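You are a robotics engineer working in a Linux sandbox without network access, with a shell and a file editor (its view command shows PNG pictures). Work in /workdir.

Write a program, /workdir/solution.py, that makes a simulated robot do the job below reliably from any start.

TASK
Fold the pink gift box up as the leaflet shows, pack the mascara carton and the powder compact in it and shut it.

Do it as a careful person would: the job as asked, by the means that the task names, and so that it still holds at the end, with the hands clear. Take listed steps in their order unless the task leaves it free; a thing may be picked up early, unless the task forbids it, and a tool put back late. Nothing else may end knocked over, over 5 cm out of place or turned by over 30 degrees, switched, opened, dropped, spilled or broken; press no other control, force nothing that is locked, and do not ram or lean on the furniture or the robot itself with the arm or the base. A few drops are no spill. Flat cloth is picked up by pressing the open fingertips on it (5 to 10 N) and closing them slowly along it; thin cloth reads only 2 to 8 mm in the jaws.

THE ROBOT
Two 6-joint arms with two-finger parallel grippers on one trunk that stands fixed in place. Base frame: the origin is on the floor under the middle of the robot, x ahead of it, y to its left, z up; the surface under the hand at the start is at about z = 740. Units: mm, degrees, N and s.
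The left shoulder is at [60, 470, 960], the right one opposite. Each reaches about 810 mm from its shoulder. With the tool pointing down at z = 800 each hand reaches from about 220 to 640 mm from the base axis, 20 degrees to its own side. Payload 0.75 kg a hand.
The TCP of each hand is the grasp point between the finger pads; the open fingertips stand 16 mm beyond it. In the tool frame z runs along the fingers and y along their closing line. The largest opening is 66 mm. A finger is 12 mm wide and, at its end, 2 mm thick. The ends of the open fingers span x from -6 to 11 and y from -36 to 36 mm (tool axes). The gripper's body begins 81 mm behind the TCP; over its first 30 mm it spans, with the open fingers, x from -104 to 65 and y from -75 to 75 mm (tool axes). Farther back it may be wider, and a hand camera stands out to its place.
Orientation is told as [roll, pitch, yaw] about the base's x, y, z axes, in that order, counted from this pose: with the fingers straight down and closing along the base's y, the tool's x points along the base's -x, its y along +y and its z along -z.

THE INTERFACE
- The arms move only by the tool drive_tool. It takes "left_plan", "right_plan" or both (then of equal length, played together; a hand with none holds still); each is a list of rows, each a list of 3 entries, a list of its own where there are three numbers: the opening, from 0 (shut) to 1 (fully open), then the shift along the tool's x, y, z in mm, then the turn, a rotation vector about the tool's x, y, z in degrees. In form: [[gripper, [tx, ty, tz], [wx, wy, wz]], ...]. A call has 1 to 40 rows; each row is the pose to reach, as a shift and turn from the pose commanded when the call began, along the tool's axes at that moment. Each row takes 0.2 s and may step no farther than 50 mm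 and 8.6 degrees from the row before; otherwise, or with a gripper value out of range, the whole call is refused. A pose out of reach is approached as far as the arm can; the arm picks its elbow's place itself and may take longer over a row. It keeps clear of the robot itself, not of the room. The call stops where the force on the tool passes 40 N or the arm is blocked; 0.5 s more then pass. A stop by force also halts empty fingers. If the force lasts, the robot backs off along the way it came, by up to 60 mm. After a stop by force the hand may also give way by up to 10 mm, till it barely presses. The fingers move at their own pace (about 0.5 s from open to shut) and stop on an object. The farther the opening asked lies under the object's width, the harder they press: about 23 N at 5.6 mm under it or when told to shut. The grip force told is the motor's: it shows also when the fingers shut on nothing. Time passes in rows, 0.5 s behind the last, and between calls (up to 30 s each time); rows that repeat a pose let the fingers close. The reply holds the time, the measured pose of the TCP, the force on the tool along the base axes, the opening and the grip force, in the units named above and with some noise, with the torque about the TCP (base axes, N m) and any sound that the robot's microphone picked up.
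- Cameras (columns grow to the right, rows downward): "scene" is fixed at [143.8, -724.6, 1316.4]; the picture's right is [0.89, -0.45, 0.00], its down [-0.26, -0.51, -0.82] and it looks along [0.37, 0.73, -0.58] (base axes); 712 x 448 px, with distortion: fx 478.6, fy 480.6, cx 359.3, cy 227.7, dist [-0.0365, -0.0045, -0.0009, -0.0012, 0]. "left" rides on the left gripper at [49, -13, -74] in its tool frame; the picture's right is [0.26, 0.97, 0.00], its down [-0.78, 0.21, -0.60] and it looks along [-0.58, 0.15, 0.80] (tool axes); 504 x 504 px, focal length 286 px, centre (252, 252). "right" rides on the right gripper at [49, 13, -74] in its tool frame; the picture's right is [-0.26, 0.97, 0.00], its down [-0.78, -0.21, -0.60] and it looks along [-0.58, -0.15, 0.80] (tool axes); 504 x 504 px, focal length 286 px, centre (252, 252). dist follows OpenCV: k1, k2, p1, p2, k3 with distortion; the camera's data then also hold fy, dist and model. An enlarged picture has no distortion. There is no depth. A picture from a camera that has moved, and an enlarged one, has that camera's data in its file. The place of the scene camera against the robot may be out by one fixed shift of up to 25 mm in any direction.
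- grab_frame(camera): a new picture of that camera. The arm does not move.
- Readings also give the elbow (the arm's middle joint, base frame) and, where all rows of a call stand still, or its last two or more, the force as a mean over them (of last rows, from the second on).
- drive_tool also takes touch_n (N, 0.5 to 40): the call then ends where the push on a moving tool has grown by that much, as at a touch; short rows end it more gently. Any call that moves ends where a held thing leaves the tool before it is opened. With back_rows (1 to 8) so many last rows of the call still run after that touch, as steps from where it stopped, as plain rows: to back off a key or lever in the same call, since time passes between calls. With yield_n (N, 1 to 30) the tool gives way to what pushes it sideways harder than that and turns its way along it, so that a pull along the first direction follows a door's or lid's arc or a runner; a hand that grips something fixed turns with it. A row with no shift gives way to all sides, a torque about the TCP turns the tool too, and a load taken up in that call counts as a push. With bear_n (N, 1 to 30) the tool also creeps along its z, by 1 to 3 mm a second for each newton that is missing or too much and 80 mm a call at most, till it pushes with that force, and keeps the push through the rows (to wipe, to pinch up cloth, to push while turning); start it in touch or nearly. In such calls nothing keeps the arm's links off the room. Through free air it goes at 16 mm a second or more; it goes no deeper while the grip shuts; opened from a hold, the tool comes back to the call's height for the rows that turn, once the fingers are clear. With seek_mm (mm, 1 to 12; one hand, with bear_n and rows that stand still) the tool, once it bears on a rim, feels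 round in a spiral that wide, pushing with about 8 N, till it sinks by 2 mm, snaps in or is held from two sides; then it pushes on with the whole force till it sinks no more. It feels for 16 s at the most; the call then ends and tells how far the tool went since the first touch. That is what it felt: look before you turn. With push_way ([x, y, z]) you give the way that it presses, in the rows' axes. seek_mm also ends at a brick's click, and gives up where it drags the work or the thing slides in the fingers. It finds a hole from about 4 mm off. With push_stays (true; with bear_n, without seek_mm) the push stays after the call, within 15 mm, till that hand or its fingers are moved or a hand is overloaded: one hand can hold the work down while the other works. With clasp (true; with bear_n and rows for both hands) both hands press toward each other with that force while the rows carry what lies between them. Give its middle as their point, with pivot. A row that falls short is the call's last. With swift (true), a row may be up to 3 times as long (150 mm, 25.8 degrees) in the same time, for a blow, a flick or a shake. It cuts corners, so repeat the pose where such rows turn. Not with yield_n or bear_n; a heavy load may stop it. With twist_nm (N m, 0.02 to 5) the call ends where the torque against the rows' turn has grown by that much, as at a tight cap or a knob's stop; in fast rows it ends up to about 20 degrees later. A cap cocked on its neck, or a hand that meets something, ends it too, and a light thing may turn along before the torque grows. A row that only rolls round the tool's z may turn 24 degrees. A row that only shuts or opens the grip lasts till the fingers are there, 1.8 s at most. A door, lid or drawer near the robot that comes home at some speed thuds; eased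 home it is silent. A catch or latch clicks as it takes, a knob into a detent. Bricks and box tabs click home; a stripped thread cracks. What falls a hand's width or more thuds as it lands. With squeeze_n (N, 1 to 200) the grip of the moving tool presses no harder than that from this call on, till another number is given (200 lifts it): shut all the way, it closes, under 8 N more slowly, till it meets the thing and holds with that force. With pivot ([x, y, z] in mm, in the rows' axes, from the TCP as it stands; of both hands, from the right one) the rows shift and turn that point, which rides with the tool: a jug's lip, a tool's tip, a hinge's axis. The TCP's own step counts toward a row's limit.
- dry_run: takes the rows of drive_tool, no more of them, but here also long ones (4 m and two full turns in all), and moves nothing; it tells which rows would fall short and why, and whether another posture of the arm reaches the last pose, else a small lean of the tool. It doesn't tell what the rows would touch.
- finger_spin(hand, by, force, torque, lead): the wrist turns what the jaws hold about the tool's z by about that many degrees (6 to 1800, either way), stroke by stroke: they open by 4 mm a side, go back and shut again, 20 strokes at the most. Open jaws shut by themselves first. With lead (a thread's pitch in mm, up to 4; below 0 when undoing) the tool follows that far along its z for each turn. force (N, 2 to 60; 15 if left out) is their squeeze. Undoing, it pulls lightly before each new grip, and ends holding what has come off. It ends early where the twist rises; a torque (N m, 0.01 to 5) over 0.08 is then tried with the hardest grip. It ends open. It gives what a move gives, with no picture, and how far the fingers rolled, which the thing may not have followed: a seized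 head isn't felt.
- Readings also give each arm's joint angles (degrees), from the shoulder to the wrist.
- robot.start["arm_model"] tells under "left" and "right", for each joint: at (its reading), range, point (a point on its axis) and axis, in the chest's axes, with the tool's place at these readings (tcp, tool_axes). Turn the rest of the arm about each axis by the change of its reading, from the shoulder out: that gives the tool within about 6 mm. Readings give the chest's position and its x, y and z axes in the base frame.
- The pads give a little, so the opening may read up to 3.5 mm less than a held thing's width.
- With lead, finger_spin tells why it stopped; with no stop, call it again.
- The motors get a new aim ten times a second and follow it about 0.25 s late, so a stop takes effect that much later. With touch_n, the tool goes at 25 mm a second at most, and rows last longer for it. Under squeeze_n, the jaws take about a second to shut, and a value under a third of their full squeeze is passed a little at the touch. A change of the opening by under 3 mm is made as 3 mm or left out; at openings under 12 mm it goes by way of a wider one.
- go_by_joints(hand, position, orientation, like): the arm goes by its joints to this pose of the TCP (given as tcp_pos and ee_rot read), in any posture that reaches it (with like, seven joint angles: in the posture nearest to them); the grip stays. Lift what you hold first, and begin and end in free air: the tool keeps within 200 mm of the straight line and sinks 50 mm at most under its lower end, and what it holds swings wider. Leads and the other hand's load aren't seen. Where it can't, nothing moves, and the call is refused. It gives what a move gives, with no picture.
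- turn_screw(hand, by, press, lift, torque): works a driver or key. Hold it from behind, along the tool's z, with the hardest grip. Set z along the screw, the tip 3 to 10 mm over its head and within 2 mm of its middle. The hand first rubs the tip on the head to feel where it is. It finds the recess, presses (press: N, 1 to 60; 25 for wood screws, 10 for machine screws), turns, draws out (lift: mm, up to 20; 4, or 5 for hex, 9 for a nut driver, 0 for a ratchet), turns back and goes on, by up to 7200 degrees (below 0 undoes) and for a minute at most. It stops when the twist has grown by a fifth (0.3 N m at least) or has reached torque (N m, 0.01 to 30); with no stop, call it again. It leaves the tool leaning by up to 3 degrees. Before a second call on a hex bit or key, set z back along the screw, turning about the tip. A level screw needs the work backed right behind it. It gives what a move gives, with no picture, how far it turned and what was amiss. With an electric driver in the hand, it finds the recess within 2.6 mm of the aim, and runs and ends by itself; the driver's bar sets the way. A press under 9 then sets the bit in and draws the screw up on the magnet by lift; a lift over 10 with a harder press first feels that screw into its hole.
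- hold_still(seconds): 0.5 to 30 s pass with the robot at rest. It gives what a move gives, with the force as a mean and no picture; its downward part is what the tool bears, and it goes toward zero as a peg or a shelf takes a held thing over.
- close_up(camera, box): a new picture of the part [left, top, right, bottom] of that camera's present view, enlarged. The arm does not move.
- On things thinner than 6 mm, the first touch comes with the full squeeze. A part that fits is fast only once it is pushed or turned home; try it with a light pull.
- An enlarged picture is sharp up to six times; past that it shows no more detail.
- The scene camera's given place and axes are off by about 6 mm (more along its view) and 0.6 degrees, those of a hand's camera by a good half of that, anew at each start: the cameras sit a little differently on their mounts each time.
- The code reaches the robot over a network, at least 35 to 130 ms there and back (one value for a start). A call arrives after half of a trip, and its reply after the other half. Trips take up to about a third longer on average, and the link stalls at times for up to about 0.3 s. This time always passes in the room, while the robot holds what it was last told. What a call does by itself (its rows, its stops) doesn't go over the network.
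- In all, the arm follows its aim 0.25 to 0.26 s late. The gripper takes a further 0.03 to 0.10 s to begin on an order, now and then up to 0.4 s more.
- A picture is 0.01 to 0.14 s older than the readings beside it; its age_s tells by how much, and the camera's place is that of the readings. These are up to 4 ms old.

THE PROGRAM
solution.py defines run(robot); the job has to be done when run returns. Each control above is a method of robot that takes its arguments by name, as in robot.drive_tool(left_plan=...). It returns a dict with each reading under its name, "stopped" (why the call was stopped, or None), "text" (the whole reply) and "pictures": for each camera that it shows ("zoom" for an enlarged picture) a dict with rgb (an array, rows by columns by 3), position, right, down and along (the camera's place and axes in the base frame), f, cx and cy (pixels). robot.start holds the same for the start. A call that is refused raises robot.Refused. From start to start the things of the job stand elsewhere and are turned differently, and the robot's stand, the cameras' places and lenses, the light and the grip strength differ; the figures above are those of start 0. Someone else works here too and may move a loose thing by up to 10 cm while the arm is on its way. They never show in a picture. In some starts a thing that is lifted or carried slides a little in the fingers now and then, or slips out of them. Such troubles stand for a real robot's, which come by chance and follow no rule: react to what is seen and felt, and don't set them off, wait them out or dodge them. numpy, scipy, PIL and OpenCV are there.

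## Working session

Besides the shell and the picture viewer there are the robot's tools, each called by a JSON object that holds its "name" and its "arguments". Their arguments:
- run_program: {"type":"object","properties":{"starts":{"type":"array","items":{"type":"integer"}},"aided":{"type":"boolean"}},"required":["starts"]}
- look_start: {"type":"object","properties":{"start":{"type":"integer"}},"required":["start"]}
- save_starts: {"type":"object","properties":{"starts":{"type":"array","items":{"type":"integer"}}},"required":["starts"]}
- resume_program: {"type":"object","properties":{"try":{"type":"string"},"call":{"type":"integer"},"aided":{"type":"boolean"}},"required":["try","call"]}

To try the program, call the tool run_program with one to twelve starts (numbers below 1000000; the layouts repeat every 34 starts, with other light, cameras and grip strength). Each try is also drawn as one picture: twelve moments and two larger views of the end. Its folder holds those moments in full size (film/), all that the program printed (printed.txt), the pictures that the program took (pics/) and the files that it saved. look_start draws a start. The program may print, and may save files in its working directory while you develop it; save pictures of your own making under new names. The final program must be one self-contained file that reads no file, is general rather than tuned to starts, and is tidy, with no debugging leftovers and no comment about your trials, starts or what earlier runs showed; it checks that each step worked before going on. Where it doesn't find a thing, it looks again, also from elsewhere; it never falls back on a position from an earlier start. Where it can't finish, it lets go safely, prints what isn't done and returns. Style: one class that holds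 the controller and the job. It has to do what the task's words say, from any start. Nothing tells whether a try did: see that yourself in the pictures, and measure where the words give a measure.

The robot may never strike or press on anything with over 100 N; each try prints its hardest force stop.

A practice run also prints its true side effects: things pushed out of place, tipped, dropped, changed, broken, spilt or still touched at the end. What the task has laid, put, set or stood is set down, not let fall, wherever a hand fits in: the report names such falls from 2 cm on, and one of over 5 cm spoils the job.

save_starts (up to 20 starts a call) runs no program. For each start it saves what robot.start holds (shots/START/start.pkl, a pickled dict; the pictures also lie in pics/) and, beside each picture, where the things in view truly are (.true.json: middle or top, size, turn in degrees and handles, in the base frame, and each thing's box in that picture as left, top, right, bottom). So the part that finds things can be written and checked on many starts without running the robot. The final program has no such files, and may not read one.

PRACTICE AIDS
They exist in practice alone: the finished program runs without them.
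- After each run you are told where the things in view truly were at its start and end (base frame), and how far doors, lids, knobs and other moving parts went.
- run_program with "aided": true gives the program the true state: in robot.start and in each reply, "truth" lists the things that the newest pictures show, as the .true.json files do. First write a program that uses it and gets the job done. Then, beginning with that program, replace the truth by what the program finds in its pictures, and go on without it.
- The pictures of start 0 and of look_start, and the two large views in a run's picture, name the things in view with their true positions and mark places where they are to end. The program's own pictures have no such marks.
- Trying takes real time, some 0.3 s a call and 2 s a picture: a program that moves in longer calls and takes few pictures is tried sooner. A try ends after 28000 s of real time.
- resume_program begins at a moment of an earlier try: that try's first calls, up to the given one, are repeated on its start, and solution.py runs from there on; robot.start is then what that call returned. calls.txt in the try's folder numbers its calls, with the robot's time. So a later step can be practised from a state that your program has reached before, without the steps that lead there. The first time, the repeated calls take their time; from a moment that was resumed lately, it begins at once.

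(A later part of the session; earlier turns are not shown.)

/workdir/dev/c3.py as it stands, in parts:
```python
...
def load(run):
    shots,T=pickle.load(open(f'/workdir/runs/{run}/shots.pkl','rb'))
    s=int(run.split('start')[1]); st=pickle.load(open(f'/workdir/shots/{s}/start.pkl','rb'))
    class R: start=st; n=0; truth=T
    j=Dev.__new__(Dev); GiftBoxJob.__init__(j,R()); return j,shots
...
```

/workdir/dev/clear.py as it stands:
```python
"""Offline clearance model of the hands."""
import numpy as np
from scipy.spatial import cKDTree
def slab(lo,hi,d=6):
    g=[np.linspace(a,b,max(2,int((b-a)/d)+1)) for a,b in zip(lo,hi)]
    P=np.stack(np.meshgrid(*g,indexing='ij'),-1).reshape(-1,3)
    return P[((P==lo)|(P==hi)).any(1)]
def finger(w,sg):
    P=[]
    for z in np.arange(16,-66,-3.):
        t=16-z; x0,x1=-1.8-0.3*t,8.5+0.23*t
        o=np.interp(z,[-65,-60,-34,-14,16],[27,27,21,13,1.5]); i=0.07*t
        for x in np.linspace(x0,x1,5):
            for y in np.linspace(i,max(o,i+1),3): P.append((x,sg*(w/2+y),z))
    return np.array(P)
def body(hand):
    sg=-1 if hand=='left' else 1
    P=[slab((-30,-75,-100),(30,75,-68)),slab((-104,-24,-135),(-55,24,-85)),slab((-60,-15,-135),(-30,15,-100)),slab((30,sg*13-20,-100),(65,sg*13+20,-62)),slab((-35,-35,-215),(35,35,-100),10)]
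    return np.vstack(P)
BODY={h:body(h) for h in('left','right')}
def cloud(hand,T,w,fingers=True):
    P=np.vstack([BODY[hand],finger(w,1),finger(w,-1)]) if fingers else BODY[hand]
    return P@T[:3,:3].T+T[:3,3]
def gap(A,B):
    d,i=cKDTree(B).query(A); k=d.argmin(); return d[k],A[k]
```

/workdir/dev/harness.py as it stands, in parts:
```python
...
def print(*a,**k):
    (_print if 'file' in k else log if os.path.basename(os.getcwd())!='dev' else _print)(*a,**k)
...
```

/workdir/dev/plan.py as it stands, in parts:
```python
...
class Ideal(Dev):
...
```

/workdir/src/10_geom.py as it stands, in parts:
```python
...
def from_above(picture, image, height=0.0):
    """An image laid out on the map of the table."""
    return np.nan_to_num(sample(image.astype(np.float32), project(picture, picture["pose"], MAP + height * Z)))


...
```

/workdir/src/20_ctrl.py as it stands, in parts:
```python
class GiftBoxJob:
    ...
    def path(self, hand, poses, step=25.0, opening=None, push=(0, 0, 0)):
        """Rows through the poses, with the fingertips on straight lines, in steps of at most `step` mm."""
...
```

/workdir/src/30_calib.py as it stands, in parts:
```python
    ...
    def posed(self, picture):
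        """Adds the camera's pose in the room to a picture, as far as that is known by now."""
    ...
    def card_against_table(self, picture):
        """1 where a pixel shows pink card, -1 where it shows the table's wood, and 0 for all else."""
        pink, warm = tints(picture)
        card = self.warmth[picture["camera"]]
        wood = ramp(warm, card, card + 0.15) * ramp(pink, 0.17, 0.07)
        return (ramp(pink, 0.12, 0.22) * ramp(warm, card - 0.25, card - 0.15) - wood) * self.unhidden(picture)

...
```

{"name": "run_program", "arguments": {"starts": [22,26,12,23,15,7], "aided": true}}

```text
start 22: the program ran to its end; ended at 1203 s after 664 calls; force stops 0; side effects: none; picture: runs/050_start22/film.png
truly, at the start (base frame, mm): pink gift box middle [246.0, 44.0, 741.0], turned -173.0 degrees; mascara carton middle [479.0, 247.0, 749.0], turned 98.0 degrees; pink gift box inside top [246.0, 43.0, 743.0], turned -173.0 degrees; powder compact middle [334.0, 294.0, 749.0], turned -16.0 degrees; pink gift box back wall middle [257.0, -49.0, 741.0], turned to -0.0 degrees (shut 90.0, open 0.0); pink gift box left side middle [354.0, 57.0, 741.0], turned to -0.0 degrees (shut 90.0, open 0.0); pink gift box left back ear middle [365.0, -35.0, 741.0], turned to 0.0 degrees (shut 90.0, open 0.0); pink gift box front wall middle [235.0, 138.0, 741.0], turned to -0.0 degrees (shut 90.0, open 0.0); pink gift box left front ear middle [343.0, 149.0, 741.0], turned to -0.0 degrees (shut 90.0, open 0.0); pink gift box lid middle [267.0, -138.0, 741.0], turned to -0.0 degrees (shut 90.0, open 0.0); pink gift box right back ear middle [149.0, -60.0, 741.0], turned to 0.0 degrees (shut 90.0, open 0.0); pink gift box wall top middle [231.0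, 169.0, 741.0], turned to -0.0 degrees (shut 90.0, open 0.0); pink gift box left lid wing middle [364.0, -129.0, 741.0], turned to 0.0 degrees (shut 90.0, open 0.0); yellow square bead middle [356.0, 460.0, 752.0], turned -90.0 degrees; pink square bead middle [406.0, 460.0, 752.0], turned -90.0 degrees; charm ring middle [406.0, 510.0, 762.0], turned -90.0 degrees
truly, at the end (base frame, mm): pink gift box middle [385.0, 91.0, 741.0], turned 180.0 degrees; mascara carton middle [385.0, 59.0, 752.0], turned 91.0 degrees; pink gift box inside top [385.0, 89.0, 743.0], turned 180.0 degrees; powder compact middle [384.0, 109.0, 752.0], turned -16.0 degrees; pink gift box left back ear middle [437.0, 26.0, 769.0], turned to 87.2 degrees (shut 90.0, open 0.0); pink gift box right back ear middle [332.0, 26.0, 769.0], turned to 85.8 degrees (shut 90.0, open 0.0); pink gift box wall top middle [385.0, 155.0, 797.0], turned to 84.0 degrees (shut 90.0, open 0.0); pink gift box left side middle [466.0, 91.0, 769.0], turned to 89.7 degrees (shut 90.0, open 0.0); pink gift box back wall middle [384.0, -3.0, 741.0], turned to -0.0 degrees (shut 90.0, open 0.0); pink gift box right side middle [303.0, 91.0, 769.0], turned to 89.7 degrees (shut 90.0, open 0.0); pink gift box inner wall middle [385.0, 151.0, 770.0], turned to 95.2 degrees (shut 90.0, open 0.0); pink gift box left lid wing middle [458.0, -96.0, 762.0], turned to 97.6 degrees (shut 90.0, open 0.0); pink gift box front wall middle [385.0, 158.0, 769.0], turned to 89.5 degrees (shut 90.0, open 0.0); pink gift box right lid wing middle [310.0, -95.0, 762.0], turned to 97.7 degrees (shut 90.0, open 0.0); pink gift box lid middle [384.0, -92.0, 742.0], turned to 0.0 degrees (shut 90.0, open 0.0); pink gift box lid flap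 middle [384.0, -165.0, 761.0], turned to 59.7 degrees (shut 90.0, open 0.0)
truly, parts that move: pink gift box back wall turns from 90 (shut) to 0 (open) degrees: -0 at the start, -0.4 to 1.5 on the way, -0 at the end; pink gift box left side turns from 90 (shut) to 0 (open) degrees: -0 at the start, -0 to 147.7 on the way, 89.7 at the end; pink gift box left back ear turns from 90 (shut) to 0 (open) degrees: 0 at the start, -31 to 149.5 on the way, 87.2 at the end; pink gift box front wall turns from 90 (shut) to 0 (open) degrees: -0 at the start, -0 to 90.4 on the way, 89.5 at the end; pink gift box left front ear turns from 90 (shut) to 0 (open) degrees: -0 at the start, -31.1 to 157.9 on the way, 89.6 at the end; pink gift box lid turns from 90 (shut) to 0 (open) degrees: -0 at the start, -0.1 to 0.2 on the way, 0 at the end; pink gift box right back ear turns from 90 (shut) to 0 (open) degrees: 0 at the start, -30.4 to 147.2 on the way, 85.8 at the end; pink gift box wall top turns from 90 (shut) to 0 (open) degrees: -0 at the start, -0 to 97.7 on the way, 84 at the end
FAILED Stuck("the box isn't in its place")

start 26: the program ran to its end; ended at 914 s after 461 calls; force stops 0; side effects: none; picture: runs/050_start26/film.png
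truly, at the start (base frame, mm): pink gift box middle [402.0, -263.0, 741.0], turned 160.0 degrees; mascara carton middle [445.0, 82.0, 749.0], turned 180.0 degrees; pink gift box inside top [401.0, -264.0, 743.0], turned 160.0 degrees; powder compact middle [297.0, 9.0, 749.0], turned 60.0 degrees; pink gift box left back ear middle [473.0, -386.0, 741.0], turned to 0.0 degrees (shut 90.0, open 0.0); pink gift box left side middle [505.0, -299.0, 741.0], turned to -0.0 degrees (shut 90.0, open 0.0); pink gift box back wall middle [370.0, -351.0, 741.0], turned to -0.0 degrees (shut 90.0, open 0.0); pink gift box left lid wing middle [431.0, -471.0, 741.0], turned to 0.0 degrees (shut 90.0, open 0.0); pink gift box lid middle [340.0, -435.0, 741.0], turned to -0.0 degrees (shut 90.0, open 0.0); pink gift box left front ear middle [536.0, -212.0, 741.0], turned to -0.0 degrees (shut 90.0, open 0.0); gift box leaflet middle [706.0, -289.0, 873.0], turned -74.0 degrees; pink gift box front wall middle [434.0, -174.0, 741.0], turned to -0.0 degrees (shut 90.0, open 0.0); pink gift box right back ear middle [268.0, -313.0, 741.0], turned to 0.0 degrees (shut 90.0, open 0.0); pink gift box right side middle [299.0, -226.0, 741.0], turned to -0.0 degrees (shut 90.0, open 0.0); pink gift box wall top middle [444.0, -145.0, 741.0], turned to -0.0 degrees (shut 90.0, open 0.0); pink gift box right lid wing middle [247.0, -405.0, 741.0], turned to 0.0 degrees (shut 90.0, open 0.0)
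truly, at the end (base frame, mm): pink gift box middle [386.0, 93.0, 742.0], turned 180.0 degrees; mascara carton middle [625.0, 132.0, 749.0], turned 28.0 degrees; pink gift box inside top [386.0, 92.0, 743.0], turned 180.0 degrees; powder compact middle [620.0, 133.0, 767.0], turned -120.0 degrees; pink gift box wall top middle [386.0, 157.0, 797.0], turned to 81.8 degrees (shut 90.0, open 0.0); pink gift box inner wall middle [386.0, 153.0, 770.0], turned to 97.4 degrees (shut 90.0, open 0.0); pink gift box right front ear middle [334.0, 157.0, 769.0], turned to 89.6 degrees (shut 90.0, open 0.0); pink gift box front wall middle [386.0, 160.0, 769.0], turned to 89.5 degrees (shut 90.0, open 0.0); pink gift box right side middle [304.0, 93.0, 769.0], turned to 89.7 degrees (shut 90.0, open 0.0); pink gift box right back ear middle [334.0, 29.0, 769.0], turned to 87.6 degrees (shut 90.0, open 0.0); pink gift box left side middle [468.0, 93.0, 769.0], turned to 89.7 degrees (shut 90.0, open 0.0); pink gift box left back ear middle [438.0, 28.0, 769.0], turned to 85.9 degrees (shut 90.0, open 0.0); gold flat bead middle [356.0, 260.0, 750.0], turned -90.0 degrees; pink gift box back wall middle [386.0, -1.0, 742.0], turned to -0.0 degrees (shut 90.0, open 0.0); yellow square bead middle [406.0, 260.0, 752.0], turned -90.0 degrees; teal round bead middle [356.0, 310.0, 753.0], turned -90.0 degrees
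truly, parts that move: pink gift box left back ear turns from 90 (shut) to 0 (open) degrees: 0 at the start, -40.3 to 147 on the way, 85.9 at the end; pink gift box left side turns from 90 (shut) to 0 (open) degrees: -0 at the start, -0 to 150 on the way, 89.7 at the end; pink gift box back wall turns from 90 (shut) to 0 (open) degrees: -0 at the start, -0.5 to 1.6 on the way, -0 at the end; pink gift box left lid wing turns from 90 (shut) to 0 (open) degrees: 0 at the start, 0 to 164.9 on the way, 96.8 at the end; pink gift box lid turns from 90 (shut) to 0 (open) degrees: -0 at the start, -0.3 to 0.2 on the way, 0 at the end; pink gift box left front ear turns from 90 (shut) to 0 (open) degrees: -0 at the start, -40.4 to 155.8 on the way, 89.6 at the end; pink gift box front wall turns from 90 (shut) to 0 (open) degrees: -0 at the start, -0 to 90.4 on the way, 89.5 at the end; pink gift box right back ear turns from 90 (shut) to 0 (open) degrees: 0 at the start, -30.4 to 150.1 on the way, 87.6 at the end
FAILED Stuck('the mascara carton is out of reach')

start 12: the program ran to its end; ended at 1397 s after 778 calls; force stops 0; side effects: none; picture: runs/050_start12/film.png
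truly, at the start (base frame, mm): pink gift box middle [432.0, -116.0, 741.0], turned -14.0 degrees; mascara carton middle [589.0, 249.0, 749.0], turned -123.0 degrees; pink gift box inside top [432.0, -115.0, 743.0], turned -14.0 degrees; powder compact middle [307.0, 116.0, 749.0], turned 120.0 degrees; pink gift box front wall middle [409.0, -208.0, 741.0], turned to -0.0 degrees (shut 90.0, open 0.0); pink gift box wall top middle [401.0, -238.0, 741.0], turned to -0.0 degrees (shut 90.0, open 0.0); pink gift box left side middle [326.0, -90.0, 741.0], turned to -0.0 degrees (shut 90.0, open 0.0); pink gift box left front ear middle [303.0, -180.0, 741.0], turned to -0.0 degrees (shut 90.0, open 0.0); pink gift box inner wall middle [394.0, -267.0, 741.0], turned to -0.0 degrees (shut 90.0, open 0.0); pink gift box back wall middle [454.0, -25.0, 741.0], turned to -0.0 degrees (shut 90.0, open 0.0); pink gift box right side middle [538.0, -143.0, 741.0], turned to -0.0 degrees (shut 90.0, open 0.0); pink gift box right front ear middle [515.0, -233.0, 741.0], turned to -0.0 degrees (shut 90.0, open 0.0); pink gift box left back ear middle [348.0, 0.0, 741.0], turned to 0.0 degrees (shut 90.0, open 0.0); pink gift box right back ear middle [560.0, -53.0, 741.0], turned to 0.0 degrees (shut 90.0, open 0.0); pink gift box lid middle [476.0, 61.0, 741.0], turned to -0.0 degrees (shut 90.0, open 0.0); pink gift box left lid wing middle [382.0, 88.0, 741.0], turned to 0.0 degrees (shut 90.0, open 0.0)
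truly, at the end (base frame, mm): pink gift box middle [383.0, 94.0, 741.0], turned 180.0 degrees; mascara carton middle [384.0, 62.0, 752.0], turned -90.0 degrees; pink gift box inside top [383.0, 92.0, 743.0], turned 180.0 degrees; powder compact middle [382.0, 112.0, 752.0], turned 86.0 degrees; pink gift box left back ear middle [435.0, 30.0, 770.0], turned to 88.3 degrees (shut 90.0, open 0.0); pink gift box right back ear middle [330.0, 29.0, 769.0], turned to 86.2 degrees (shut 90.0, open 0.0); pink gift box wall top middle [383.0, 157.0, 797.0], turned to 80.7 degrees (shut 90.0, open 0.0); pink gift box left side middle [465.0, 94.0, 769.0], turned to 88.8 degrees (shut 90.0, open 0.0); pink gift box right side middle [301.0, 94.0, 769.0], turned to 89.6 degrees (shut 90.0, open 0.0); pink gift box back wall middle [382.0, 0.0, 741.0], turned to 0.0 degrees (shut 90.0, open 0.0); pink gift box inner wall middle [383.0, 154.0, 770.0], turned to 98.5 degrees (shut 90.0, open 0.0); pink gift box front wall middle [383.0, 161.0, 769.0], turned to 89.6 degrees (shut 90.0, open 0.0); pink gift box left front ear middle [436.0, 157.0, 770.0], turned to 89.6 degrees (shut 90.0, open 0.0); pink gift box left lid wing middle [456.0, -93.0, 762.0], turned to 99.6 degrees (shut 90.0, open 0.0); pink gift box right lid wing middle [307.0, -92.0, 762.0], turned to 96.5 degrees (shut 90.0, open 0.0); pink gift box lid middle [382.0, -89.0, 741.0], turned to -0.0 degrees (shut 90.0, open 0.0)
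truly, parts that move: pink gift box front wall turns from 90 (shut) to 0 (open) degrees: -0 at the start, -0 to 90.4 on the way, 89.6 at the end; pink gift box wall top turns from 90 (shut) to 0 (open) degrees: -0 at the start, -0 to 97.1 on the way, 80.7 at the end; pink gift box left side turns from 90 (shut) to 0 (open) degrees: -0 at the start, -0 to 146.8 on the way, 88.8 at the end; pink gift box left front ear turns from 90 (shut) to 0 (open) degrees: -0 at the start, -27.9 to 159.4 on the way, 89.6 at the end; pink gift box inner wall turns from 90 (shut) to 0 (open) degrees: -0 at the start, -0.4 to 110.6 on the way, 98.5 at the end; pink gift box back wall turns from 90 (shut) to 0 (open) degrees: -0 at the start, -0.4 to 1.8 on the way, 0 at the end; pink gift box right side turns from 90 (shut) to 0 (open) degrees: -0 at the start, -0 to 147.8 on the way, 89.6 at the end; pink gift box right front ear turns from 90 (shut) to 0 (open) degrees: -0 at the start, -31.5 to 150.8 on the way, 89.6 at the end
FAILED Stuck("the box isn't in its place")

start 23: the program ran to its end; ended at 988 s after 526 calls; force stops 0; side effects: none; picture: runs/050_start23/film.png
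truly, at the start (base frame, mm): pink gift box middle [453.0, -105.0, 741.0], turned 124.0 degrees; mascara carton middle [627.0, 163.0, 749.0], turned -5.0 degrees; pink gift box inside top [451.0, -106.0, 743.0], turned 124.0 degrees; powder compact middle [348.0, 150.0, 749.0], turned -143.0 degrees; pink gift box left back ear middle [437.0, -247.0, 741.0], turned to 0.0 degrees (shut 90.0, open 0.0); pink gift box back wall middle [375.0, -158.0, 741.0], turned to -0.0 degrees (shut 90.0, open 0.0); pink gift box left side middle [514.0, -196.0, 741.0], turned to -0.0 degrees (shut 90.0, open 0.0); pink gift box left lid wing middle [353.0, -290.0, 741.0], turned to 0.0 degrees (shut 90.0, open 0.0); pink gift box lid middle [301.0, -207.0, 741.0], turned to -0.0 degrees (shut 90.0, open 0.0); pink gift box left front ear middle [590.0, -144.0, 741.0], turned to -0.0 degrees (shut 90.0, open 0.0); pink gift box right back ear middle [315.0, -66.0, 741.0], turned to 0.0 degrees (shut 90.0, open 0.0); pink gift box front wall middle [531.0, -52.0, 741.0], turned to -0.0 degrees (shut 90.0, open 0.0); pink gift box lid flap middle [231.0, -254.0, 741.0], turned to 0.0 degrees (shut 90.0, open 0.0); pink gift box right lid wing middle [244.0, -128.0, 741.0], turned to 0.0 degrees (shut 90.0, open 0.0); pink gift box right side middle [392.0, -14.0, 741.0], turned to -0.0 degrees (shut 90.0, open 0.0); pink gift box wall top middle [557.0, -35.0, 741.0], turned to -0.0 degrees (shut 90.0, open 0.0)
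truly, at the end (base frame, mm): pink gift box middle [390.0, 91.0, 742.0], turned 179.0 degrees; mascara carton middle [627.0, 163.0, 749.0], turned -5.0 degrees; pink gift box inside top [390.0, 89.0, 743.0], turned 179.0 degrees; powder compact middle [351.0, 222.0, 749.0], turned -176.0 degrees; pink gift box left side middle [472.0, 89.0, 769.0], turned to 88.8 degrees (shut 90.0, open 0.0); pink gift box wall top middle [391.0, 154.0, 797.0], turned to 82.5 degrees (shut 90.0, open 0.0); pink square bead middle [506.0, 360.0, 752.0], turned -90.0 degrees; pink gift box front wall middle [391.0, 157.0, 769.0], turned to 89.5 degrees (shut 90.0, open 0.0); yellow square bead middle [456.0, 360.0, 752.0], turned -90.0 degrees; pink gift box left back ear middle [442.0, 25.0, 770.0], turned to 87.9 degrees (shut 90.0, open 0.0); charm ring middle [506.0, 410.0, 762.0], turned -90.0 degrees; pink gift box lid flap middle [385.0, -164.0, 762.0], turned to 62.5 degrees (shut 90.0, open 0.0); gold flat bead middle [406.0, 360.0, 750.0], turned -90.0 degrees; white round bead middle [456.0, 410.0, 753.0], turned -90.0 degrees; pink gift box right lid wing middle [312.0, -94.0, 762.0], turned to 95.8 degrees (shut 90.0, open 0.0); teal round bead middle [406.0, 410.0, 753.0], turned -90.0 degrees
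truly, parts that move: pink gift box left back ear turns from 90 (shut) to 0 (open) degrees: 0 at the start, -23.3 to 150.7 on the way, 87.9 at the end; pink gift box back wall turns from 90 (shut) to 0 (open) degrees: -0 at the start, -0.5 to 2.2 on the way, -0 at the end; pink gift box left side turns from 90 (shut) to 0 (open) degrees: -0 at the start, -0 to 144.7 on the way, 88.8 at the end; pink gift box left lid wing turns from 90 (shut) to 0 (open) degrees: 0 at the start, 0 to 171.4 on the way, 101.3 at the end; pink gift box lid turns from 90 (shut) to 0 (open) degrees: -0 at the start, -0.2 to 0.3 on the way, 0 at the end; pink gift box left front ear turns from 90 (shut) to 0 (open) degrees: -0 at the start, -23.3 to 158.5 on the way, 89.6 at the end; pink gift box right back ear turns from 90 (shut) to 0 (open) degrees: 0 at the start, -37.2 to 150.6 on the way, 87.8 at the end; pink gift box front wall turns from 90 (shut) to 0 (open) degrees: -0 at the start, -0 to 90.6 on the way, 89.5 at the end
FAILED Stuck('the mascara carton is out of reach')

start 15: the program ran to its end; ended at 1128 s after 578 calls; force stops 0; side effects: none; picture: runs/050_start15/film.png
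truly, at the start (base frame, mm): pink gift box middle [502.0, -239.0, 741.0], turned 146.0 degrees; mascara carton middle [347.0, 141.0, 749.0], turned -86.0 degrees; pink gift box inside top [501.0, -240.0, 743.0], turned 146.0 degrees; powder compact middle [404.0, 56.0, 749.0], turned -100.0 degrees; pink gift box right back ear middle [360.0, -253.0, 741.0], turned to 0.0 degrees (shut 90.0, open 0.0); pink gift box right side middle [412.0, -177.0, 741.0], turned to -0.0 degrees (shut 90.0, open 0.0); pink gift box right lid wing middle [316.0, -337.0, 741.0], turned to 0.0 degrees (shut 90.0, open 0.0); pink gift box back wall middle [449.0, -316.0, 741.0], turned to -0.0 degrees (shut 90.0, open 0.0); gold flat bead middle [456.0, 310.0, 750.0], turned -90.0 degrees; pink gift box right front ear middle [465.0, -101.0, 741.0], turned to -0.0 degrees (shut 90.0, open 0.0); pink gift box lid middle [398.0, -390.0, 741.0], turned to -0.0 degrees (shut 90.0, open 0.0); yellow square bead middle [506.0, 310.0, 752.0], turned -90.0 degrees; pink gift box front wall middle [555.0, -161.0, 741.0], turned to -0.0 degrees (shut 90.0, open 0.0); teal round bead middle [456.0, 360.0, 753.0], turned -90.0 degrees; pink gift box wall top middle [573.0, -136.0, 741.0], turned to -0.0 degrees (shut 90.0, open 0.0); pink square bead middle [556.0, 310.0, 752.0], turned -90.0 degrees
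truly, at the end (base frame, mm): pink gift box middle [390.0, 0.0, 741.0], turned -180.0 degrees; pink gift box inside top [390.0, -2.0, 743.0], turned -180.0 degrees; gold flat bead middle [456.0, 310.0, 750.0], turned -90.0 degrees; teal round bead middle [456.0, 360.0, 753.0], turned -90.0 degrees; pink gift box wall top middle [389.0, 63.0, 797.0], turned to 82.9 degrees (shut 90.0, open 0.0); pink gift box right back ear middle [338.0, -64.0, 769.0], turned to 89.5 degrees (shut 90.0, open 0.0); yellow square bead middle [506.0, 310.0, 752.0], turned -90.0 degrees; pink gift box back wall middle [390.0, -68.0, 769.0], turned to 87.8 degrees (shut 90.0, open 0.0); pink gift box front wall middle [389.0, 66.0, 769.0], turned to 89.5 degrees (shut 90.0, open 0.0); white round bead middle [506.0, 360.0, 753.0], turned -90.0 degrees; pink gift box inner wall middle [389.0, 59.0, 770.0], turned to 96.3 degrees (shut 90.0, open 0.0); pink gift box lid flap middle [389.0, 55.0, 770.0], turned to 86.1 degrees (shut 90.0, open 0.0); pink gift box lid middle [390.0, -7.0, 795.0], turned to 93.7 degrees (shut 90.0, open 0.0); pink gift box right lid wing middle [314.0, -6.0, 774.0], turned to 94.5 degrees (shut 90.0, open 0.0); pink square bead middle [556.0, 310.0, 752.0], turned -90.0 degrees; charm pin middle [526.0, 460.0, 813.0], turned -90.0 degrees
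truly, parts that move: pink gift box right back ear turns from 90 (shut) to 0 (open) degrees: 0 at the start, -38.7 to 148.3 on the way, 89.5 at the end; pink gift box right side turns from 90 (shut) to 0 (open) degrees: -0 at the start, -0 to 149.6 on the way, 89.6 at the end; pink gift box right lid wing turns from 90 (shut) to 0 (open) degrees: 0 at the start, 0 to 162.6 on the way, 94.5 at the end; pink gift box back wall turns from 90 (shut) to 0 (open) degrees: -0 at the start, -0.3 to 90.5 on the way, 87.8 at the end; pink gift box right front ear turns from 90 (shut) to 0 (open) degrees: -0 at the start, -38.7 to 150.4 on the way, 89.6 at the end; pink gift box lid turns from 90 (shut) to 0 (open) degrees: -0 at the start, -0.3 to 93.7 on the way, 93.7 at the end; pink gift box front wall turns from 90 (shut) to 0 (open) degrees: -0 at the start, -0 to 90.4 on the way, 89.5 at the end; pink gift box wall top turns from 90 (shut) to 0 (open) degrees: -0 at the start, -0 to 97.7 on the way, 82.9 at the end
DONE 1128.4 {'nbe': 90, 'ns': 90, 'nw': 94, 'bw': 88, 'nfe': 90, 'lid': 94, 'fw': 93, 'wt': 83, 'flap': 86, 'iw': 96, 'ffe': 90, 'fs': 90, 'fbe': 90}

start 7: the program ran to its end; ended at 50 s after 33 calls; force stops 0; side effects: none; picture: runs/050_start7/film.png
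truly, at the start (base frame, mm): pink gift box middle [349.0, -140.0, 741.0], turned 173.0 degrees; mascara carton middle [576.0, 140.0, 749.0], turned 120.0 degrees; pink gift box inside top [348.0, -141.0, 743.0], turned 173.0 degrees; powder compact middle [418.0, 94.0, 749.0], turned -113.0 degrees; pink gift box back wall middle [337.0, -233.0, 741.0], turned to -0.0 degrees (shut 90.0, open 0.0); pink gift box left back ear middle [445.0, -245.0, 741.0], turned to 0.0 degrees (shut 90.0, open 0.0); pink gift box lid middle [325.0, -321.0, 741.0], turned to -0.0 degrees (shut 90.0, open 0.0); pink gift box left side middle [457.0, -153.0, 741.0], turned to -0.0 degrees (shut 90.0, open 0.0); pink gift box right back ear middle [229.0, -217.0, 741.0], turned to 0.0 degrees (shut 90.0, open 0.0); pink gift box left lid wing middle [422.0, -337.0, 741.0], turned to 0.0 degrees (shut 90.0, open 0.0); nail buffer block middle [252.0, 870.0, 785.0], turned -90.0 degrees; pink gift box right side middle [240.0, -126.0, 741.0], turned to -0.0 degrees (shut 90.0, open 0.0); pink gift box right lid wing middle [228.0, -312.0, 741.0], turned to 0.0 degrees (shut 90.0, open 0.0); pink gift box front wall middle [361.0, -46.0, 741.0], turned to -0.0 degrees (shut 90.0, open 0.0); pink gift box lid flap middle [315.0, -405.0, 741.0], turned to 0.0 degrees (shut 90.0, open 0.0); gift box leaflet middle [640.0, -152.0, 873.0], turned -88.0 degrees
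truly, at the end (base frame, mm): pink gift box middle [349.0, -140.0, 741.0], turned 173.0 degrees; mascara carton middle [576.0, 140.0, 749.0], turned 120.0 degrees; pink gift box inside top [348.0, -141.0, 743.0], turned 173.0 degrees; powder compact middle [418.0, 94.0, 749.0], turned -113.0 degrees; pink gift box inner wall middle [369.0, 15.0, 741.0], turned to -0.0 degrees (shut 90.0, open 0.0); pink gift box wall top middle [365.0, -15.0, 741.0], turned to -0.0 degrees (shut 90.0, open 0.0); yellow square bead middle [406.0, 310.0, 752.0], turned -90.0 degrees; pink gift box front wall middle [361.0, -46.0, 741.0], turned to -0.0 degrees (shut 90.0, open 0.0); gold flat bead middle [356.0, 310.0, 750.0], turned -90.0 degrees; pink square bead middle [456.0, 310.0, 752.0], turned -90.0 degrees; pink gift box lid middle [325.0, -321.0, 741.0], turned to -0.0 degrees (shut 90.0, open 0.0); pink gift box back wall middle [337.0, -233.0, 741.0], turned to -0.0 degrees (shut 90.0, open 0.0); pink gift box left front ear middle [469.0, -62.0, 741.0], turned to -0.0 degrees (shut 90.0, open 0.0); pink gift box right front ear middle [252.0, -34.0, 741.0], turned to -0.0 degrees (shut 90.0, open 0.0); pink gift box right lid wing middle [228.0, -312.0, 741.0], turned to 0.0 degrees (shut 90.0, open 0.0); pink gift box right back ear middle [229.0, -217.0, 741.0], turned to 0.0 degrees (shut 90.0, open 0.0)
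truly, parts that move: pink gift box back wall turns from 90 (shut) to 0 (open) degrees: -0 at the start, -0 to -0 on the way, -0 at the end; pink gift box left back ear turns from 90 (shut) to 0 (open) degrees: 0 at the start, 0 to 0 on the way, 0 at the end; pink gift box lid turns from 90 (shut) to 0 (open) degrees: -0 at the start, -0 to -0 on the way, -0 at the end; pink gift box left side turns from 90 (shut) to 0 (open) degrees: -0 at the start, -0 to -0 on the way, -0 at the end; pink gift box right back ear turns from 90 (shut) to 0 (open) degrees: 0 at the start, 0 to 0 on the way, 0 at the end; pink gift box left lid wing turns from 90 (shut) to 0 (open) degrees: 0 at the start, 0 to 0 on the way, 0 at the end; pink gift box right side turns from 90 (shut) to 0 (open) degrees: -0 at the start, -0 to -0 on the way, -0 at the end; pink gift box right lid wing turns from 90 (shut) to 0 (open) degrees: 0 at the start, 0 to 0 on the way, 0 at the end
FAILED Stuck('the powder compact is out of reach')
```

```bash
cd /workdir; cut -c1-150 runs/050_start15/log.txt | grep -v "^SOUND" | head -130
```

```text
calibrated 11 0.20926774686976146
off [ 1.  -1.2] -0.4 [array([-0.8, -0.2, -0. ,  2.6, -0.2, -1.8]), array([-0.1,  0. ,  0. , -0.1, -0.1,  0.3])]
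31 mascara l score 0.00 [411.  86.] d [ 63.4 -53.4] 46 z 749.0 tilt 0
31 mascara l score 0.00 [ 392. -431.] d [  44.1 -570.9] 0 z 749.0 tilt 0
31 mascara l score 0.00 [ 799. -423.] d [ 451.  -562.8] -24 z 749.0 tilt 0
31 mascara l score 0.00 [496.  -8.] d [ 148.  -147.8] 56 z 749.0 tilt 0
31 mascara l score 0.00 [ 352. -305.] d [   4.5 -444.8] 59 z 749.0 tilt 0
31 mascara l score 0.94 [349. 139.] d [ 1.  -0.8] 0 z 749.0 tilt 0
31 powder  l score 0.00 [404.  56.] d [-1.   1.2] 10 z 749.0 tilt 0
31 powder  l score 0.00 [ 416. -428.] d [  11.  -482.8] 10 z 749.0 tilt 0
31 powder  l score 0.00 [ 712. -356.] d [ 307.  -410.8] 10 z 749.0 tilt 0
31 powder  l score 0.00 [496.   8.] d [ 91.  -46.8] 10 z 749.0 tilt 0
31 powder  l score 0.00 [404.  56.] d [-1.   1.2] 10 z 749.0 tilt 0
31 powder  l score 0.82 [408.  54.] d [ 3.  -0.8] 10 z 749.0 tilt 0
== mark mapped call 31 t 45.1 real 36
33 mascara l score 0.94 [348. 139.] d [-0.5 -0.8] 0 z 749.0 tilt 0
36 mascara l score 0.90 [348. 139.] d [-0.5 -0.8] 0 z 749.0 tilt 0
near mascara carton 0.9031765884772545 [0. 0.] 0.0 (180, 0, 0) (0, 0, 0)
48 mascara l score 0.91 [532. 148.] d [ 0.5 -1.3] 0 z 749.0 tilt 0
50 powder  l score 0.85 [406.  55.] d [1.  0.2] 10 z 749.0 tilt 0
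53 powder  l score 0.91 [406.  54.] d [ 0.5 -0.8] 10 z 749.0 tilt 0
near powder compact 0.9065603075436637 [-0.5 -1. ] 0 (120, 12, 0) (180, 12, 0)
65 powder  l score 0.86 [600. 178.] d [ 0.5 -1.8] -50 z 749.0 tilt 0
drag {'r': (0, 30)} 503,-240,146 > 430,-89,146
79 see r   |  box 440,-103,148 d=1,-0,0.0 
drag {'l': (55, -95), 'r': (0, 215)} 442,-105,148 > 400,-80,180
97 see r   |  box 408,-79,174 d=0,-2,-0.0 
drag {'l': (0, -95), 'r': (0, 215)} 409,-82,174 > 400,-80,180
116 see r   |  box 399,-75,178 d=1,-1,-0.2 
calibrated 12 0.31767136222185477
off [ 1.3 -1.9] -0.1 [array([-0.7, -0.2, -0.1,  2.6, -0.1, -2. ]), array([-0.1, -0.3,  0.1, -0.1, -0. ,  0.7])]
146 mascara l score 0.01 [497. 108.] d [-34.  -40.8] -80 z 749.0 tilt 0
146 mascara l score 0.00 [ 503. -604.] d [ -27.9 -753.6] 10 z 749.0 tilt 0
146 mascara l score 0.00 [ 516. -336.] d [ -15.3 -485.1] 36 z 749.0 tilt 0
146 mascara l score 0.59 [530. 150.] d [-0.9  0.7] 2 z 749.0 tilt 0
146 powder  l score 0.00 [ 308. -296.] d [-291.3 -475.1] -50 z 749.0 tilt 0
146 powder  l score 0.00 [416. 100.] d [-183.3  -79.1] -50 z 749.0 tilt 0
146 powder  l score 0.00 [ 496. -296.] d [-103.3 -475.1] -50 z 749.0 tilt 0
146 powder  l score 0.94 [601. 180.] d [1.7 0.9] -50 z 749.0 tilt 0
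== mark lay_out call 146 t 240.6 real 195
    edge 5 -0.0 [-0.3  0.7  0.1]
    top [ 2.5  3.5 -2.3]
157 r lifted tip -113,50,49 err 0,0,1 F 11,9,0 w 66 | fs=14 box 397,-75,177 d=2,0,-0.9 
165 r over tip -10,50,32 err 2,-0,1 F -5,-7,14 w 66 | fbe=-25 ffe=-25 fs=146 box 396,-75,176 d=3,0,-1.9 
172 see r fs~88 ffe~-10 fbe~-12  | fbe=-12 ffe=-12 fs=86 box 396,-75,176 d=1,-0,0.1 
drag {'l': (0, -95), 'r': (0, 215)} 398,-77,176 > 400,-80,180
192 see r   |  box 397,-75,178 d=1,-0,-0.0 
    edge 5 -3.6 [-0.3  0.9 -3.6]
    top [ 0.2  1.4 -1.9]
204 r lifted tip 114,50,48 err 1,-0,-0 F -4,-6,-4 w 66 | ns=14 box 398,-75,179 d=-0,-0,1.0 
212 r over tip 12,50,31 err 1,-0,1 F 3,-8,14 w 66 | nbe=-29 nfe=-29 ns=147 box 398,-74,179 d=-0,-1,1.0 
219 see r ns~87 nfe~-18 nbe~-17  | nbe=-17 nfe=-17 ns=88 box 398,-75,179 d=1,0,0.2 
== mark fold_sides call 219 t 384.9 real 347
drag {'r': (0, 30)} 400,-77,179 > 389,-40,179
236 see r   |  box 387,-38,180 d=1,-0,0.6 
244 r over tip -42,24,25 err 1,1,0 F 7,7,3 w 27 | fbe=148 fs=75 box 387,-38,180 d=1,-0,0.6 
251 see r fbe~88 fs~77  | fbe=87 box 386,-37,180 d=2,-0,0.8 
254 r over tip 42,24,25 err -2,1,-0 F -3,-2,1 w 30 | nbe=148 ns=75 box 386,-37,180 d=2,-0,0.8 
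261 see r nbe~87 ns~78  | nbe=87 box 386,-37,180 d=1,-0,0.6 
271 l over tip -47,-25,30 err 0,-1,1 F 9,-9,2 w 28 | ffe=156 fs=73 box 384,-35,180 d=3,-2,0.6 
278 see l ffe~93 fs~73  | ffe=92 box 384,-35,180 d=-1,-0,0.6 
281 l over tip 46,-25,29 err -1,-1,0 F 4,-7,2 w 27 | nfe=150 box 384,-35,180 d=-1,-0,0.6 
288 see l nfe~91 ns~80  | nfe=88 box 384,-35,180 d=-1,-0,0.4 
== mark fold_ears call 288 t 545.8 real 500
    edge 5 0.3 [3.  0.7 0.5]
    top [4.9 7.6 3.5]
295 l lifted tip 1,-159,49 err 1,-0,1 F -6,8,-3 w 66 | iw=-1 wt=14 box 385,-36,180 d=-2,1,0.4 
300 l wall up tip 1,-33,105 err 1,-1,1 F 6,-7,3 w 50 | fw=86 iw=6 wt=29 box 385,-36,180 d=-2,1,0.4 
307 see l fw~48 wt~17  | fw=47 iw=1 box 385,-36,180 d=-2,0,0.8 
== mark wall call 307 t 596.0 real 547
310 l square tip -78,-31,35 err 0,-1,1 F 10,-9,1 w 50 | ffe=88 fs=87 wt=18 box 385,-36,180 d=-2,0,0.8 
315 l square tip 79,-30,35 err 1,-0,1 F -6,7,-3 w 50 | ns=89 box 385,-36,180 d=-2,0,0.8 
321 l over tip -2,-44,45 err -2,1,8 F 2,-4,8 w 50 | ffe=90 fs=89 fw=90 iw=12 nfe=90 wt=82 box 385,-36,180 d=-2,0,0.8 
STOP 323 stopped in row 11 (left hand): the held thing left the tool; the commanded pose is now the measured one
324 l down tip -1,-55,16 err -1,1,3 F 4,-4,4 w 26 | fs=90 iw=60 ns=90 wt=98 box 385,-36,180 d=-2,0,0.8 
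326 l pinch tip -2,-61,21 err -2,-6,-3 F -2,-2,-5 w 8 | bw=2 fs=88 iw=108 wt=72 box 385,-37,179 d=-2,1,-0.2 tilt 2
328 l back tip -1,-62,20 err -1,2,-4 F 2,-3,-3 w 8 | iw=106 wt=74 box 385,-37,180 d=-2,1,0.8 tilt 2
330 l slid tip 3,-63,3 err 3,1,-7 F -1,3,16 w 9 | bw=0 iw=100 wt=80 box 384,-36,180 d=-1,0,0.8 
334 l open tip 0,-65,12 err 0,-1,-2 F -8,11,-3 w 34 | iw=99 box 383,-36,180 d=0,0,0.8 
340 see l fw~88  |  box 383,-36,180 d=0,-0,0.6 
== mark rolled call 340 t 651.9 real 616
347 l top tip 1,-58,59 err 1,-1,0 F -8,8,30 w 0 | fw=90 box 383,-38,180 d=0,2,0.6 
== mark fold_front call 350 t 676.3 real 635
363 see r   | iw=96 wt=83 box 385,91,180 d=0,-2,-0.4 
== mark refolded call 363 t 698.6 real 657
    edge 5 -0.0 [-0.6  0.8  0. ]
    top [1.8 1.2 0.7]
375 r lifted tip -101,209,48 err -0,0,1 F 11,9,-0 w 66 | fw=17 box 385,91,180 d=0,-2,-0.4 
382 r over tip -11,211,21 err 0,0,1 F 1,1,-3 w 66 | fw=161 box 385,91,180 d=0,-2,-0.4 
389 see r fw~93  | fw=94 box 385,91,180 d=-0,-1,0.0 
    edge 5 -3.6 [-1.   1.6 -3.5]
    top [ 1.2  1.5 -2.8]
396 r lifted tip 100,210,48 err -0,1,-0 F -5,-6,-4 w 66 | nw=14 box 385,91,180 d=-0,-1,0.0 
404 r over tip 12,211,20 err 0,-0,-0 F -0,1,-2 w 66 | nw=162 box 385,91,180 d=-0,-1,0.0 
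411 see r nw~96  | nw=96 box 385,91,180 d=-0,-1,-0.2 
== mark wings call 411 t 803.0 real 791
    edge 5 -0.5 [ 1.  -0.4  0. ]
    top [ 1.   0.8 -1.4]
418 r lifted tip -0,268,47 err -0,1,-1 F -5,-6,-4 w 66 | flap=14 box 385,91,180 d=-0,-1,-0.2 
424 r over tip 0,209,53 err 0,0,-0 F 1,3,3 w 66 | flap=104 box 385,91,180 d=-0,-1,-0.2 
431 see r flap~60  | flap=60 box 385,91,180 d=-0,-1,-0.2 
437 see r fw~94 nw~95 flap~60  |  box 383,94,180 d=1,-1,0.2 
== mark fold_lid_flaps call 437 t 862.1 real 858
440 mascara l score 0.90 [532. 148.] d [ 0.7 -0.6] 0 z 749.0 tilt 0
443 mascara l score 0.97 [531. 148.] d [-0.3 -1.1] -1 z 749.0 tilt 0
near mascara carton 0.9672467239807531 [-0.5  1. ] -0.75 (0, 0, 0) (0, 0, 0)
455 mascara l score 0.87 [385.  60.] d [ 0.7 -0.6] -0 z 752.0 tilt 0
457 powder  l score 0.85 [600. 178.] d [ 0.7 -1.1] -50 z 749.0 tilt 0
460 powder  l score 0.83 [599. 178.] d [-0.3 -0.6] -50 z 749.0 tilt 0
near powder compact 0.8307725024024513 [-1.   0.5] 0 (30, -22, 0) (270, -22, 0)
472 powder  l score 0.69 [387. 106.] d [ 2.7 -2.6] 70 z 752.0 tilt 0
474 mascara l score 0.89 [386.  60.] d [ 1.2 -0.1] -1 z 752.0 tilt 0
476 powder  l score 0.68 [387. 106.] d [ 2.7 -2.6] 70 z 752.0 tilt 0
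== mark pack_both call 476 t 931.3 real 906
480 confirm 0.16 [0.  0.5] -0.0
the box isn't in its place: the box isn't where it was
489 see r  q0.06 |  box 383,94,180 d=0,-1,0.2 
492 confirm 0.15 [0. 0.] -0.0
the box isn't in its place: the box isn't where it was
501 see r  q0.06 |  box 383,94,180 d=0,-1,0.0 
504 confirm 0.15 [-1.  0.] -0.0
the box isn't in its place: the box isn't where it was
513 see r  q0.06 |  box 383,94,180 d=0,-1,0.0 
516 confirm 0.15 [-0.5 -0.5] -0.0
525 see r  q0.05 |  box 385,-2,180 d=-0,-2,0.0 
528 confirm 0.15 [ 0.  -0.5] 0.0
539 r let go tip 1,213,165 err 1,-0,0 F -1,-0,-4 w 34 | flap=56 box 385,-5,180 d=-0,1,0.0 
542 r upright tip -0,68,150 err -0,2,-1 F 5,5,1 w 14 | bw=84 fbe=89 fw=90 lid=10 box 389,1,181 d=-4,-5,1.0 
545 r let go tip -0,209,67 err -0,0,-1 F -1,-1,3 w 14 | fbe=87 lid=1 box 389,1,181 d=-4,-5,1.0 
552 see l bw~42 lid~0 q0.06 | bw=40 fw=90 box 389,0,181 d=-0,0,0.8 
```

```bash
cd /workdir; for s in 22 12; do sed -n '/== mark pack_both/,$p' runs/050_start$s/log.txt | cut -c1-150 | head -8; done; grep -E "mascara|powder|near " runs/050_start26/log.txt | cut -c1-130;  grep -E "mascara|powder|near " runs/050_start7/log.txt | cut -c1-130
```

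```text
== mark pack_both call 495 t 949.5 real 948
499 confirm 0.16 [-0.2 -1.5] -0.2
the box isn't in its place: the box isn't where it was
508 see r  q0.05 |  box 385,91,180 d=0,0,0.2 
511 confirm 0.17 [-0.7  0. ] -0.2
the box isn't in its place: the box isn't where it was
520 see r  q0.05 |  box 385,91,180 d=0,1,0.2 
523 confirm 0.18 [-0.   0.5] 0.0
== mark pack_both call 609 t 1141.8 real 1130
613 confirm 0.18 [0.1 0. ] -0.4
the box isn't in its place: the box isn't where it was
622 see r  q0.06 |  box 383,94,180 d=-1,1,-0.0 
625 confirm 0.18 [1.3 3. ] -0.2
the box isn't in its place: the box isn't where it was
634 see r  q0.06 |  box 383,94,180 d=-1,1,-0.0 
637 confirm 0.19 [1.3 3. ] -0.2
31 mascara l score 0.00 [476.  36.] d [ 30.9 -48.7] -50 z 749.0 tilt 0
31 mascara l score 0.00 [ 344. -376.] d [-101.1 -460.7] 0 z 749.0 tilt 0
31 mascara l score 0.00 [ 520. -396.] d [  74.9 -480.7] 24 z 749.0 tilt 0
31 mascara l score 0.00 [442.  86.] d [-3.1  0.8] 1 z 749.0 tilt 0
31 mascara l score 0.00 [442.  86.] d [-3.1  0.8] 2 z 749.0 tilt 0
31 mascara l score 0.31 [442.  86.] d [-3.6  1.8] 1 z 749.0 tilt 0
31 mascara r score 0.00 [ 668. -284.] d [ 222.9 -368.7] -90 z 749.0 tilt 0
31 mascara r score 0.92 [442.  86.] d [-3.1  0.8] 0 z 749.0 tilt 0
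31 powder  l score 0.00 [296.  10.] d [-1.1 -1.2] 30 z 749.0 tilt 0
31 powder  l score 0.00 [ 344. -364.] d [  46.9 -375.7] 30 z 749.0 tilt 0
31 powder  l score 0.00 [ 492. -360.] d [ 194.9 -371.7] 30 z 749.0 tilt 0
31 powder  l score 0.00 [376. -16.] d [ 78.9 -27.7] 30 z 749.0 tilt 0
31 powder  l score 0.71 [294.  10.] d [-2.6 -1.7] 30 z 749.0 tilt 0
33 mascara l score 0.95 [442.  85.] d [-3.1  0.3] 0 z 749.0 tilt 0
36 mascara l score 1.00 [442.  84.] d [-2.6 -1.2] 0 z 749.0 tilt 0
near mascara carton 1.0032176692312058 [-1.5 -0.5] 0.0 (0, -12, 0) (180, -12, 0)
48 mascara l score 0.97 [547. 105.] d [-2.1  0.8] 0 z 749.0 tilt 0
50 powder  l score 0.88 [296.  10.] d [-1.6 -1.2] 30 z 749.0 tilt 0
53 powder  l score 0.58 [296.  10.] d [-1.6 -2.2] 30 z 749.0 tilt 0
near powder compact 0.5829205689204621 [ 0. -1.] 0 (180, -22, 0) (0, -22, 0)
65 powder  l score 0.92 [625. 131.] d [ 4.9 -4.7] 30 z 767.0 tilt 0
132 mascara l score 0.41 [625. 135.] d [0.4 2.1] 1 z 749.0 tilt 0
132 mascara l score 0.00 [ 314. -275.] d [-310.4 -408.3] 52 z 749.0 tilt 0
132 mascara l score 0.00 [ 512. -316.] d [-112.2 -449.1] 14 z 749.0 tilt 0
132 mascara l score 0.59 [623. 135.] d [-0.7  2.1] 1 z 749.0 tilt 0
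132 powder  l score 0.99 [636. 143.] d [16.8  8.9] 30 z 767.0 tilt 0
456 mascara l score 0.41 [623. 135.] d [-0.8  2. ] 1 z 749.0 tilt 0
457 mascara s score 0.49 [623. 149.] d [-1.4 16. ] -1 z 749.0 tilt 0
459 mascara l score 0.41 [623. 135.] d [-0.8  1.9] 1 z 749.0 tilt 0
461 mascara l score 0.50 [625. 135.] d [0.4 2.1] -2 z 749.0 tilt 0
harness.GiftBoxJob.Stuck: the mascara carton is out of reach
31 mascara l score 0.00 [ 504. -288.] d [ -65.2 -426.9] -30 z 749.0 tilt 0
31 mascara l score 0.00 [ 258. -312.] d [-311.2 -450.9] -21 z 749.0 tilt 0
31 mascara l score 0.00 [ 600. -208.] d [  30.8 -346.9] -30 z 749.0 tilt 0
31 mascara l score 0.00 [570. 142.] d [0.8 3. ] 4 z 749.0 tilt 0
31 mascara l score 0.00 [569. 140.] d [-0.1  1.3] 2 z 749.0 tilt 0
31 mascara l score 0.35 [572. 136.] d [ 3.2 -3.1] 2 z 749.0 tilt 0
31 mascara r score 0.00 [ 600. -304.] d [  30.8 -442.9] -30 z 749.0 tilt 0
31 mascara r score 0.68 [566. 151.] d [-3.3 12.4] 18 z 749.0 tilt 0
31 powder  l score 0.17 [414.  93.] d [2.8 0.1] 23 z 749.0 tilt 0
31 powder  l score 0.00 [ 460. -526.] d [  48.8 -619.4] 23 z 749.0 tilt 0
31 powder  l score 0.00 [ 450. -366.] d [  38.8 -458.9] 23 z 749.0 tilt 0
31 powder  l score 0.00 [ 488. -296.] d [  76.8 -388.9] 23 z 749.0 tilt 0
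31 powder  l score 0.00 [412.  94.] d [0.8 1.1] 23 z 749.0 tilt 0
31 powder  l score 0.49 [416.  92.] d [ 5.3 -0.9] 23 z 749.0 tilt 0
31 powder  r score 0.00 [ 196. -240.] d [-215.2 -332.9] 23 z 749.0 tilt 0
31 powder  r score 0.75 [414.  98.] d [2.3 5.6] 23 z 749.0 tilt 0
33 powder  l score 0.83 [414.  92.] d [ 2.8 -0.9] 23 z 749.0 tilt 0
harness.GiftBoxJob.Stuck: the powder compact is out of reach
```

```bash
cd /workdir; cat > dev/l1.py <<'E'
import sys; sys.path.insert(0,'/workdir/dev')
from plan import *
def truth(s):
    T={}
    for f in glob.glob(f'/workdir/shots/{s}/pics/*.true.json'):
        d=json.load(open(f))
        for t in (d if isinstance(d,list) else d.get('things',d)): T[t['name']]=t
    return T
if __name__=='__main__':
  for s in range(34):
    T=truth(s); j=Ideal(s); p=dict(j.robot.start['pictures']['scene'],camera='scene'); j.posed(p)
    wood=from_above(p,j.card_against_table(p)<-0.5)>0.5
    w=cv2.morphologyEx(wood.astype(np.uint8),cv2.MORPH_OPEN,np.ones((3,3)))>0
    band=w&(MAP[...,0]>300)&(MAP[...,0]<520)&(MAP[...,1]>0)
    ys=MAP[0,:,1][band.sum(0)>12]
    f=lambda k:'%4.0f,%4.0f,%4.0f'%(*T[k]['centre'][:2],T[k]['yaw']) if k in T else '      -       '
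    beads=[t['centre'][1] for k,t in T.items() if 'bead' in k]
    print(s,'box',f('pink gift box'),'m',f('mascara carton'),'c',f('powder compact'),'leaf',f('gift box leaflet'),'yL',ys.max() if len(ys) else None,min(beads) if beads else '')
E
cd dev; python3 l1.py
```

```text
0 box  338, -35, 171 m  433, 224,-116 c  297, 215,-151 leaf       -        yL 320.0 410.0
1 box  437,-137,-173 m  475, 168,-108 c  532,  76,-156 leaf       -        yL 184.0 310.0
2 box  418, -45,-149 m  593, 157,-128 c  377, 197,  96 leaf       -        yL 264.0 360.0
3 box  337, -25, 164 m  485, 187, 153 c  296, 222, 142 leaf       -        yL 260.0 360.0
4 box  424,-117, 167 m  584, 150,  55 c  369, 135,   3 leaf       -        yL 228.0 310.0
5 box  418, -73,-169 m  437, 267, -82 c  390, 158, 119 leaf       -        yL 264.0 360.0
6 box  394, -92, 171 m  564, 151, 103 c  374, 149, 151 leaf       -        yL 308.0 410.0
7 box  349,-140, 173 m  576, 140, 120 c  418,  94,-113 leaf  640,-152, -88 yL 204.0 
8 box  445, -58, 158 m  600, 162, -52 c  361, 198, -68 leaf       -        yL 272.0 
9 box  426, -69, 177 m  526, 228,  96 c  295, 199,-154 leaf       -        yL 296.0 360.0
10 box  364, -10,-154 m  563, 194, -50 c  306, 202,-104 leaf       -        yL 316.0 410.0
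11 box  367,   7,-168 m  564, 183, -96 c  363, 240,-178 leaf       -        yL 328.0 410.0
12 box  432,-116, -14 m  589, 249,-123 c  307, 116, 120 leaf       -        yL 308.0 
13 box  480,-159,-173 m  567,  86, 170 c  446, 130,  54 leaf       -        yL 220.0 310.0
14 box  423, -15, 178 m  563, 203,  37 c  384, 243,  50 leaf       -        yL 312.0 410.0
15 box  502,-239, 146 m  347, 141, -86 c  404,  56,-100 leaf       -        yL 212.0 310.0
16 box  461,-134,-155 m  528, 122,-138 c  361,  73,-166 leaf       -        yL 212.0 310.0
17 box  466,  -2, 167 m  549, 267,  41 c  374, 318,-116 leaf       -        yL 376.0 460.0
18 box  371, -96, 179 m  414, 243, 176 c  286, 201,  56 leaf       -        yL 268.0 
19 box  479, -33, 175 m  589, 215,   2 c  502, 199,  49 leaf       -        yL 260.0 360.0
20 box  414, -19, 152 m  403, 320, 153 c  276, 198, -86 leaf       -        yL 292.0 410.0
21 box  343,-153,-177 m  471,  90,  92 c  277, 156,-163 leaf       -        yL 220.0 
22 box  246,  44,-173 m  479, 247,  98 c  334, 294, -16 leaf       -        yL 348.0 460.0
23 box  453,-105, 124 m  627, 163,  -5 c  348, 150,-143 leaf       -        yL 276.0 
24 box  395, -94,  30 m  531, 164,-143 c  299, 237,  11 leaf       -        yL 304.0 410.0
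25 box  323,  20, 147 m  550, 216, 120 c  382, 286, -56 leaf       -        yL 372.0 460.0
26 box  402,-263, 160 m  445,  82, 180 c  297,   9,  60 leaf  706,-289, -74 yL 184.0 
27 box  381, -92, -35 m  478, 227, -70 c  272, 120,-124 leaf       -        yL 516.0 360.0
28 box  405, -86, 169 m  319, 142,   2 c  472, 151,  -1 leaf       -        yL 504.0 310.0
29 box  466, -90, 174 m  497, 180,   2 c  340, 170, 172 leaf       -        yL 308.0 
30 box  411,-106, 178 m  547, 136,-130 c  361, 131, 136 leaf       -        yL 212.0 310.0
31 box  386,  -6,-179 m  551, 197,  11 c  409, 224, 161 leaf       -        yL 316.0 
32 box  454, -60, 159 m  533, 233, -11 c  307, 240,-125 leaf       -        yL 308.0 410.0
33 box  352, -84, 152 m  374, 196, -12 c  284, 206, 156 leaf       -        yL 516.0 360.0
```

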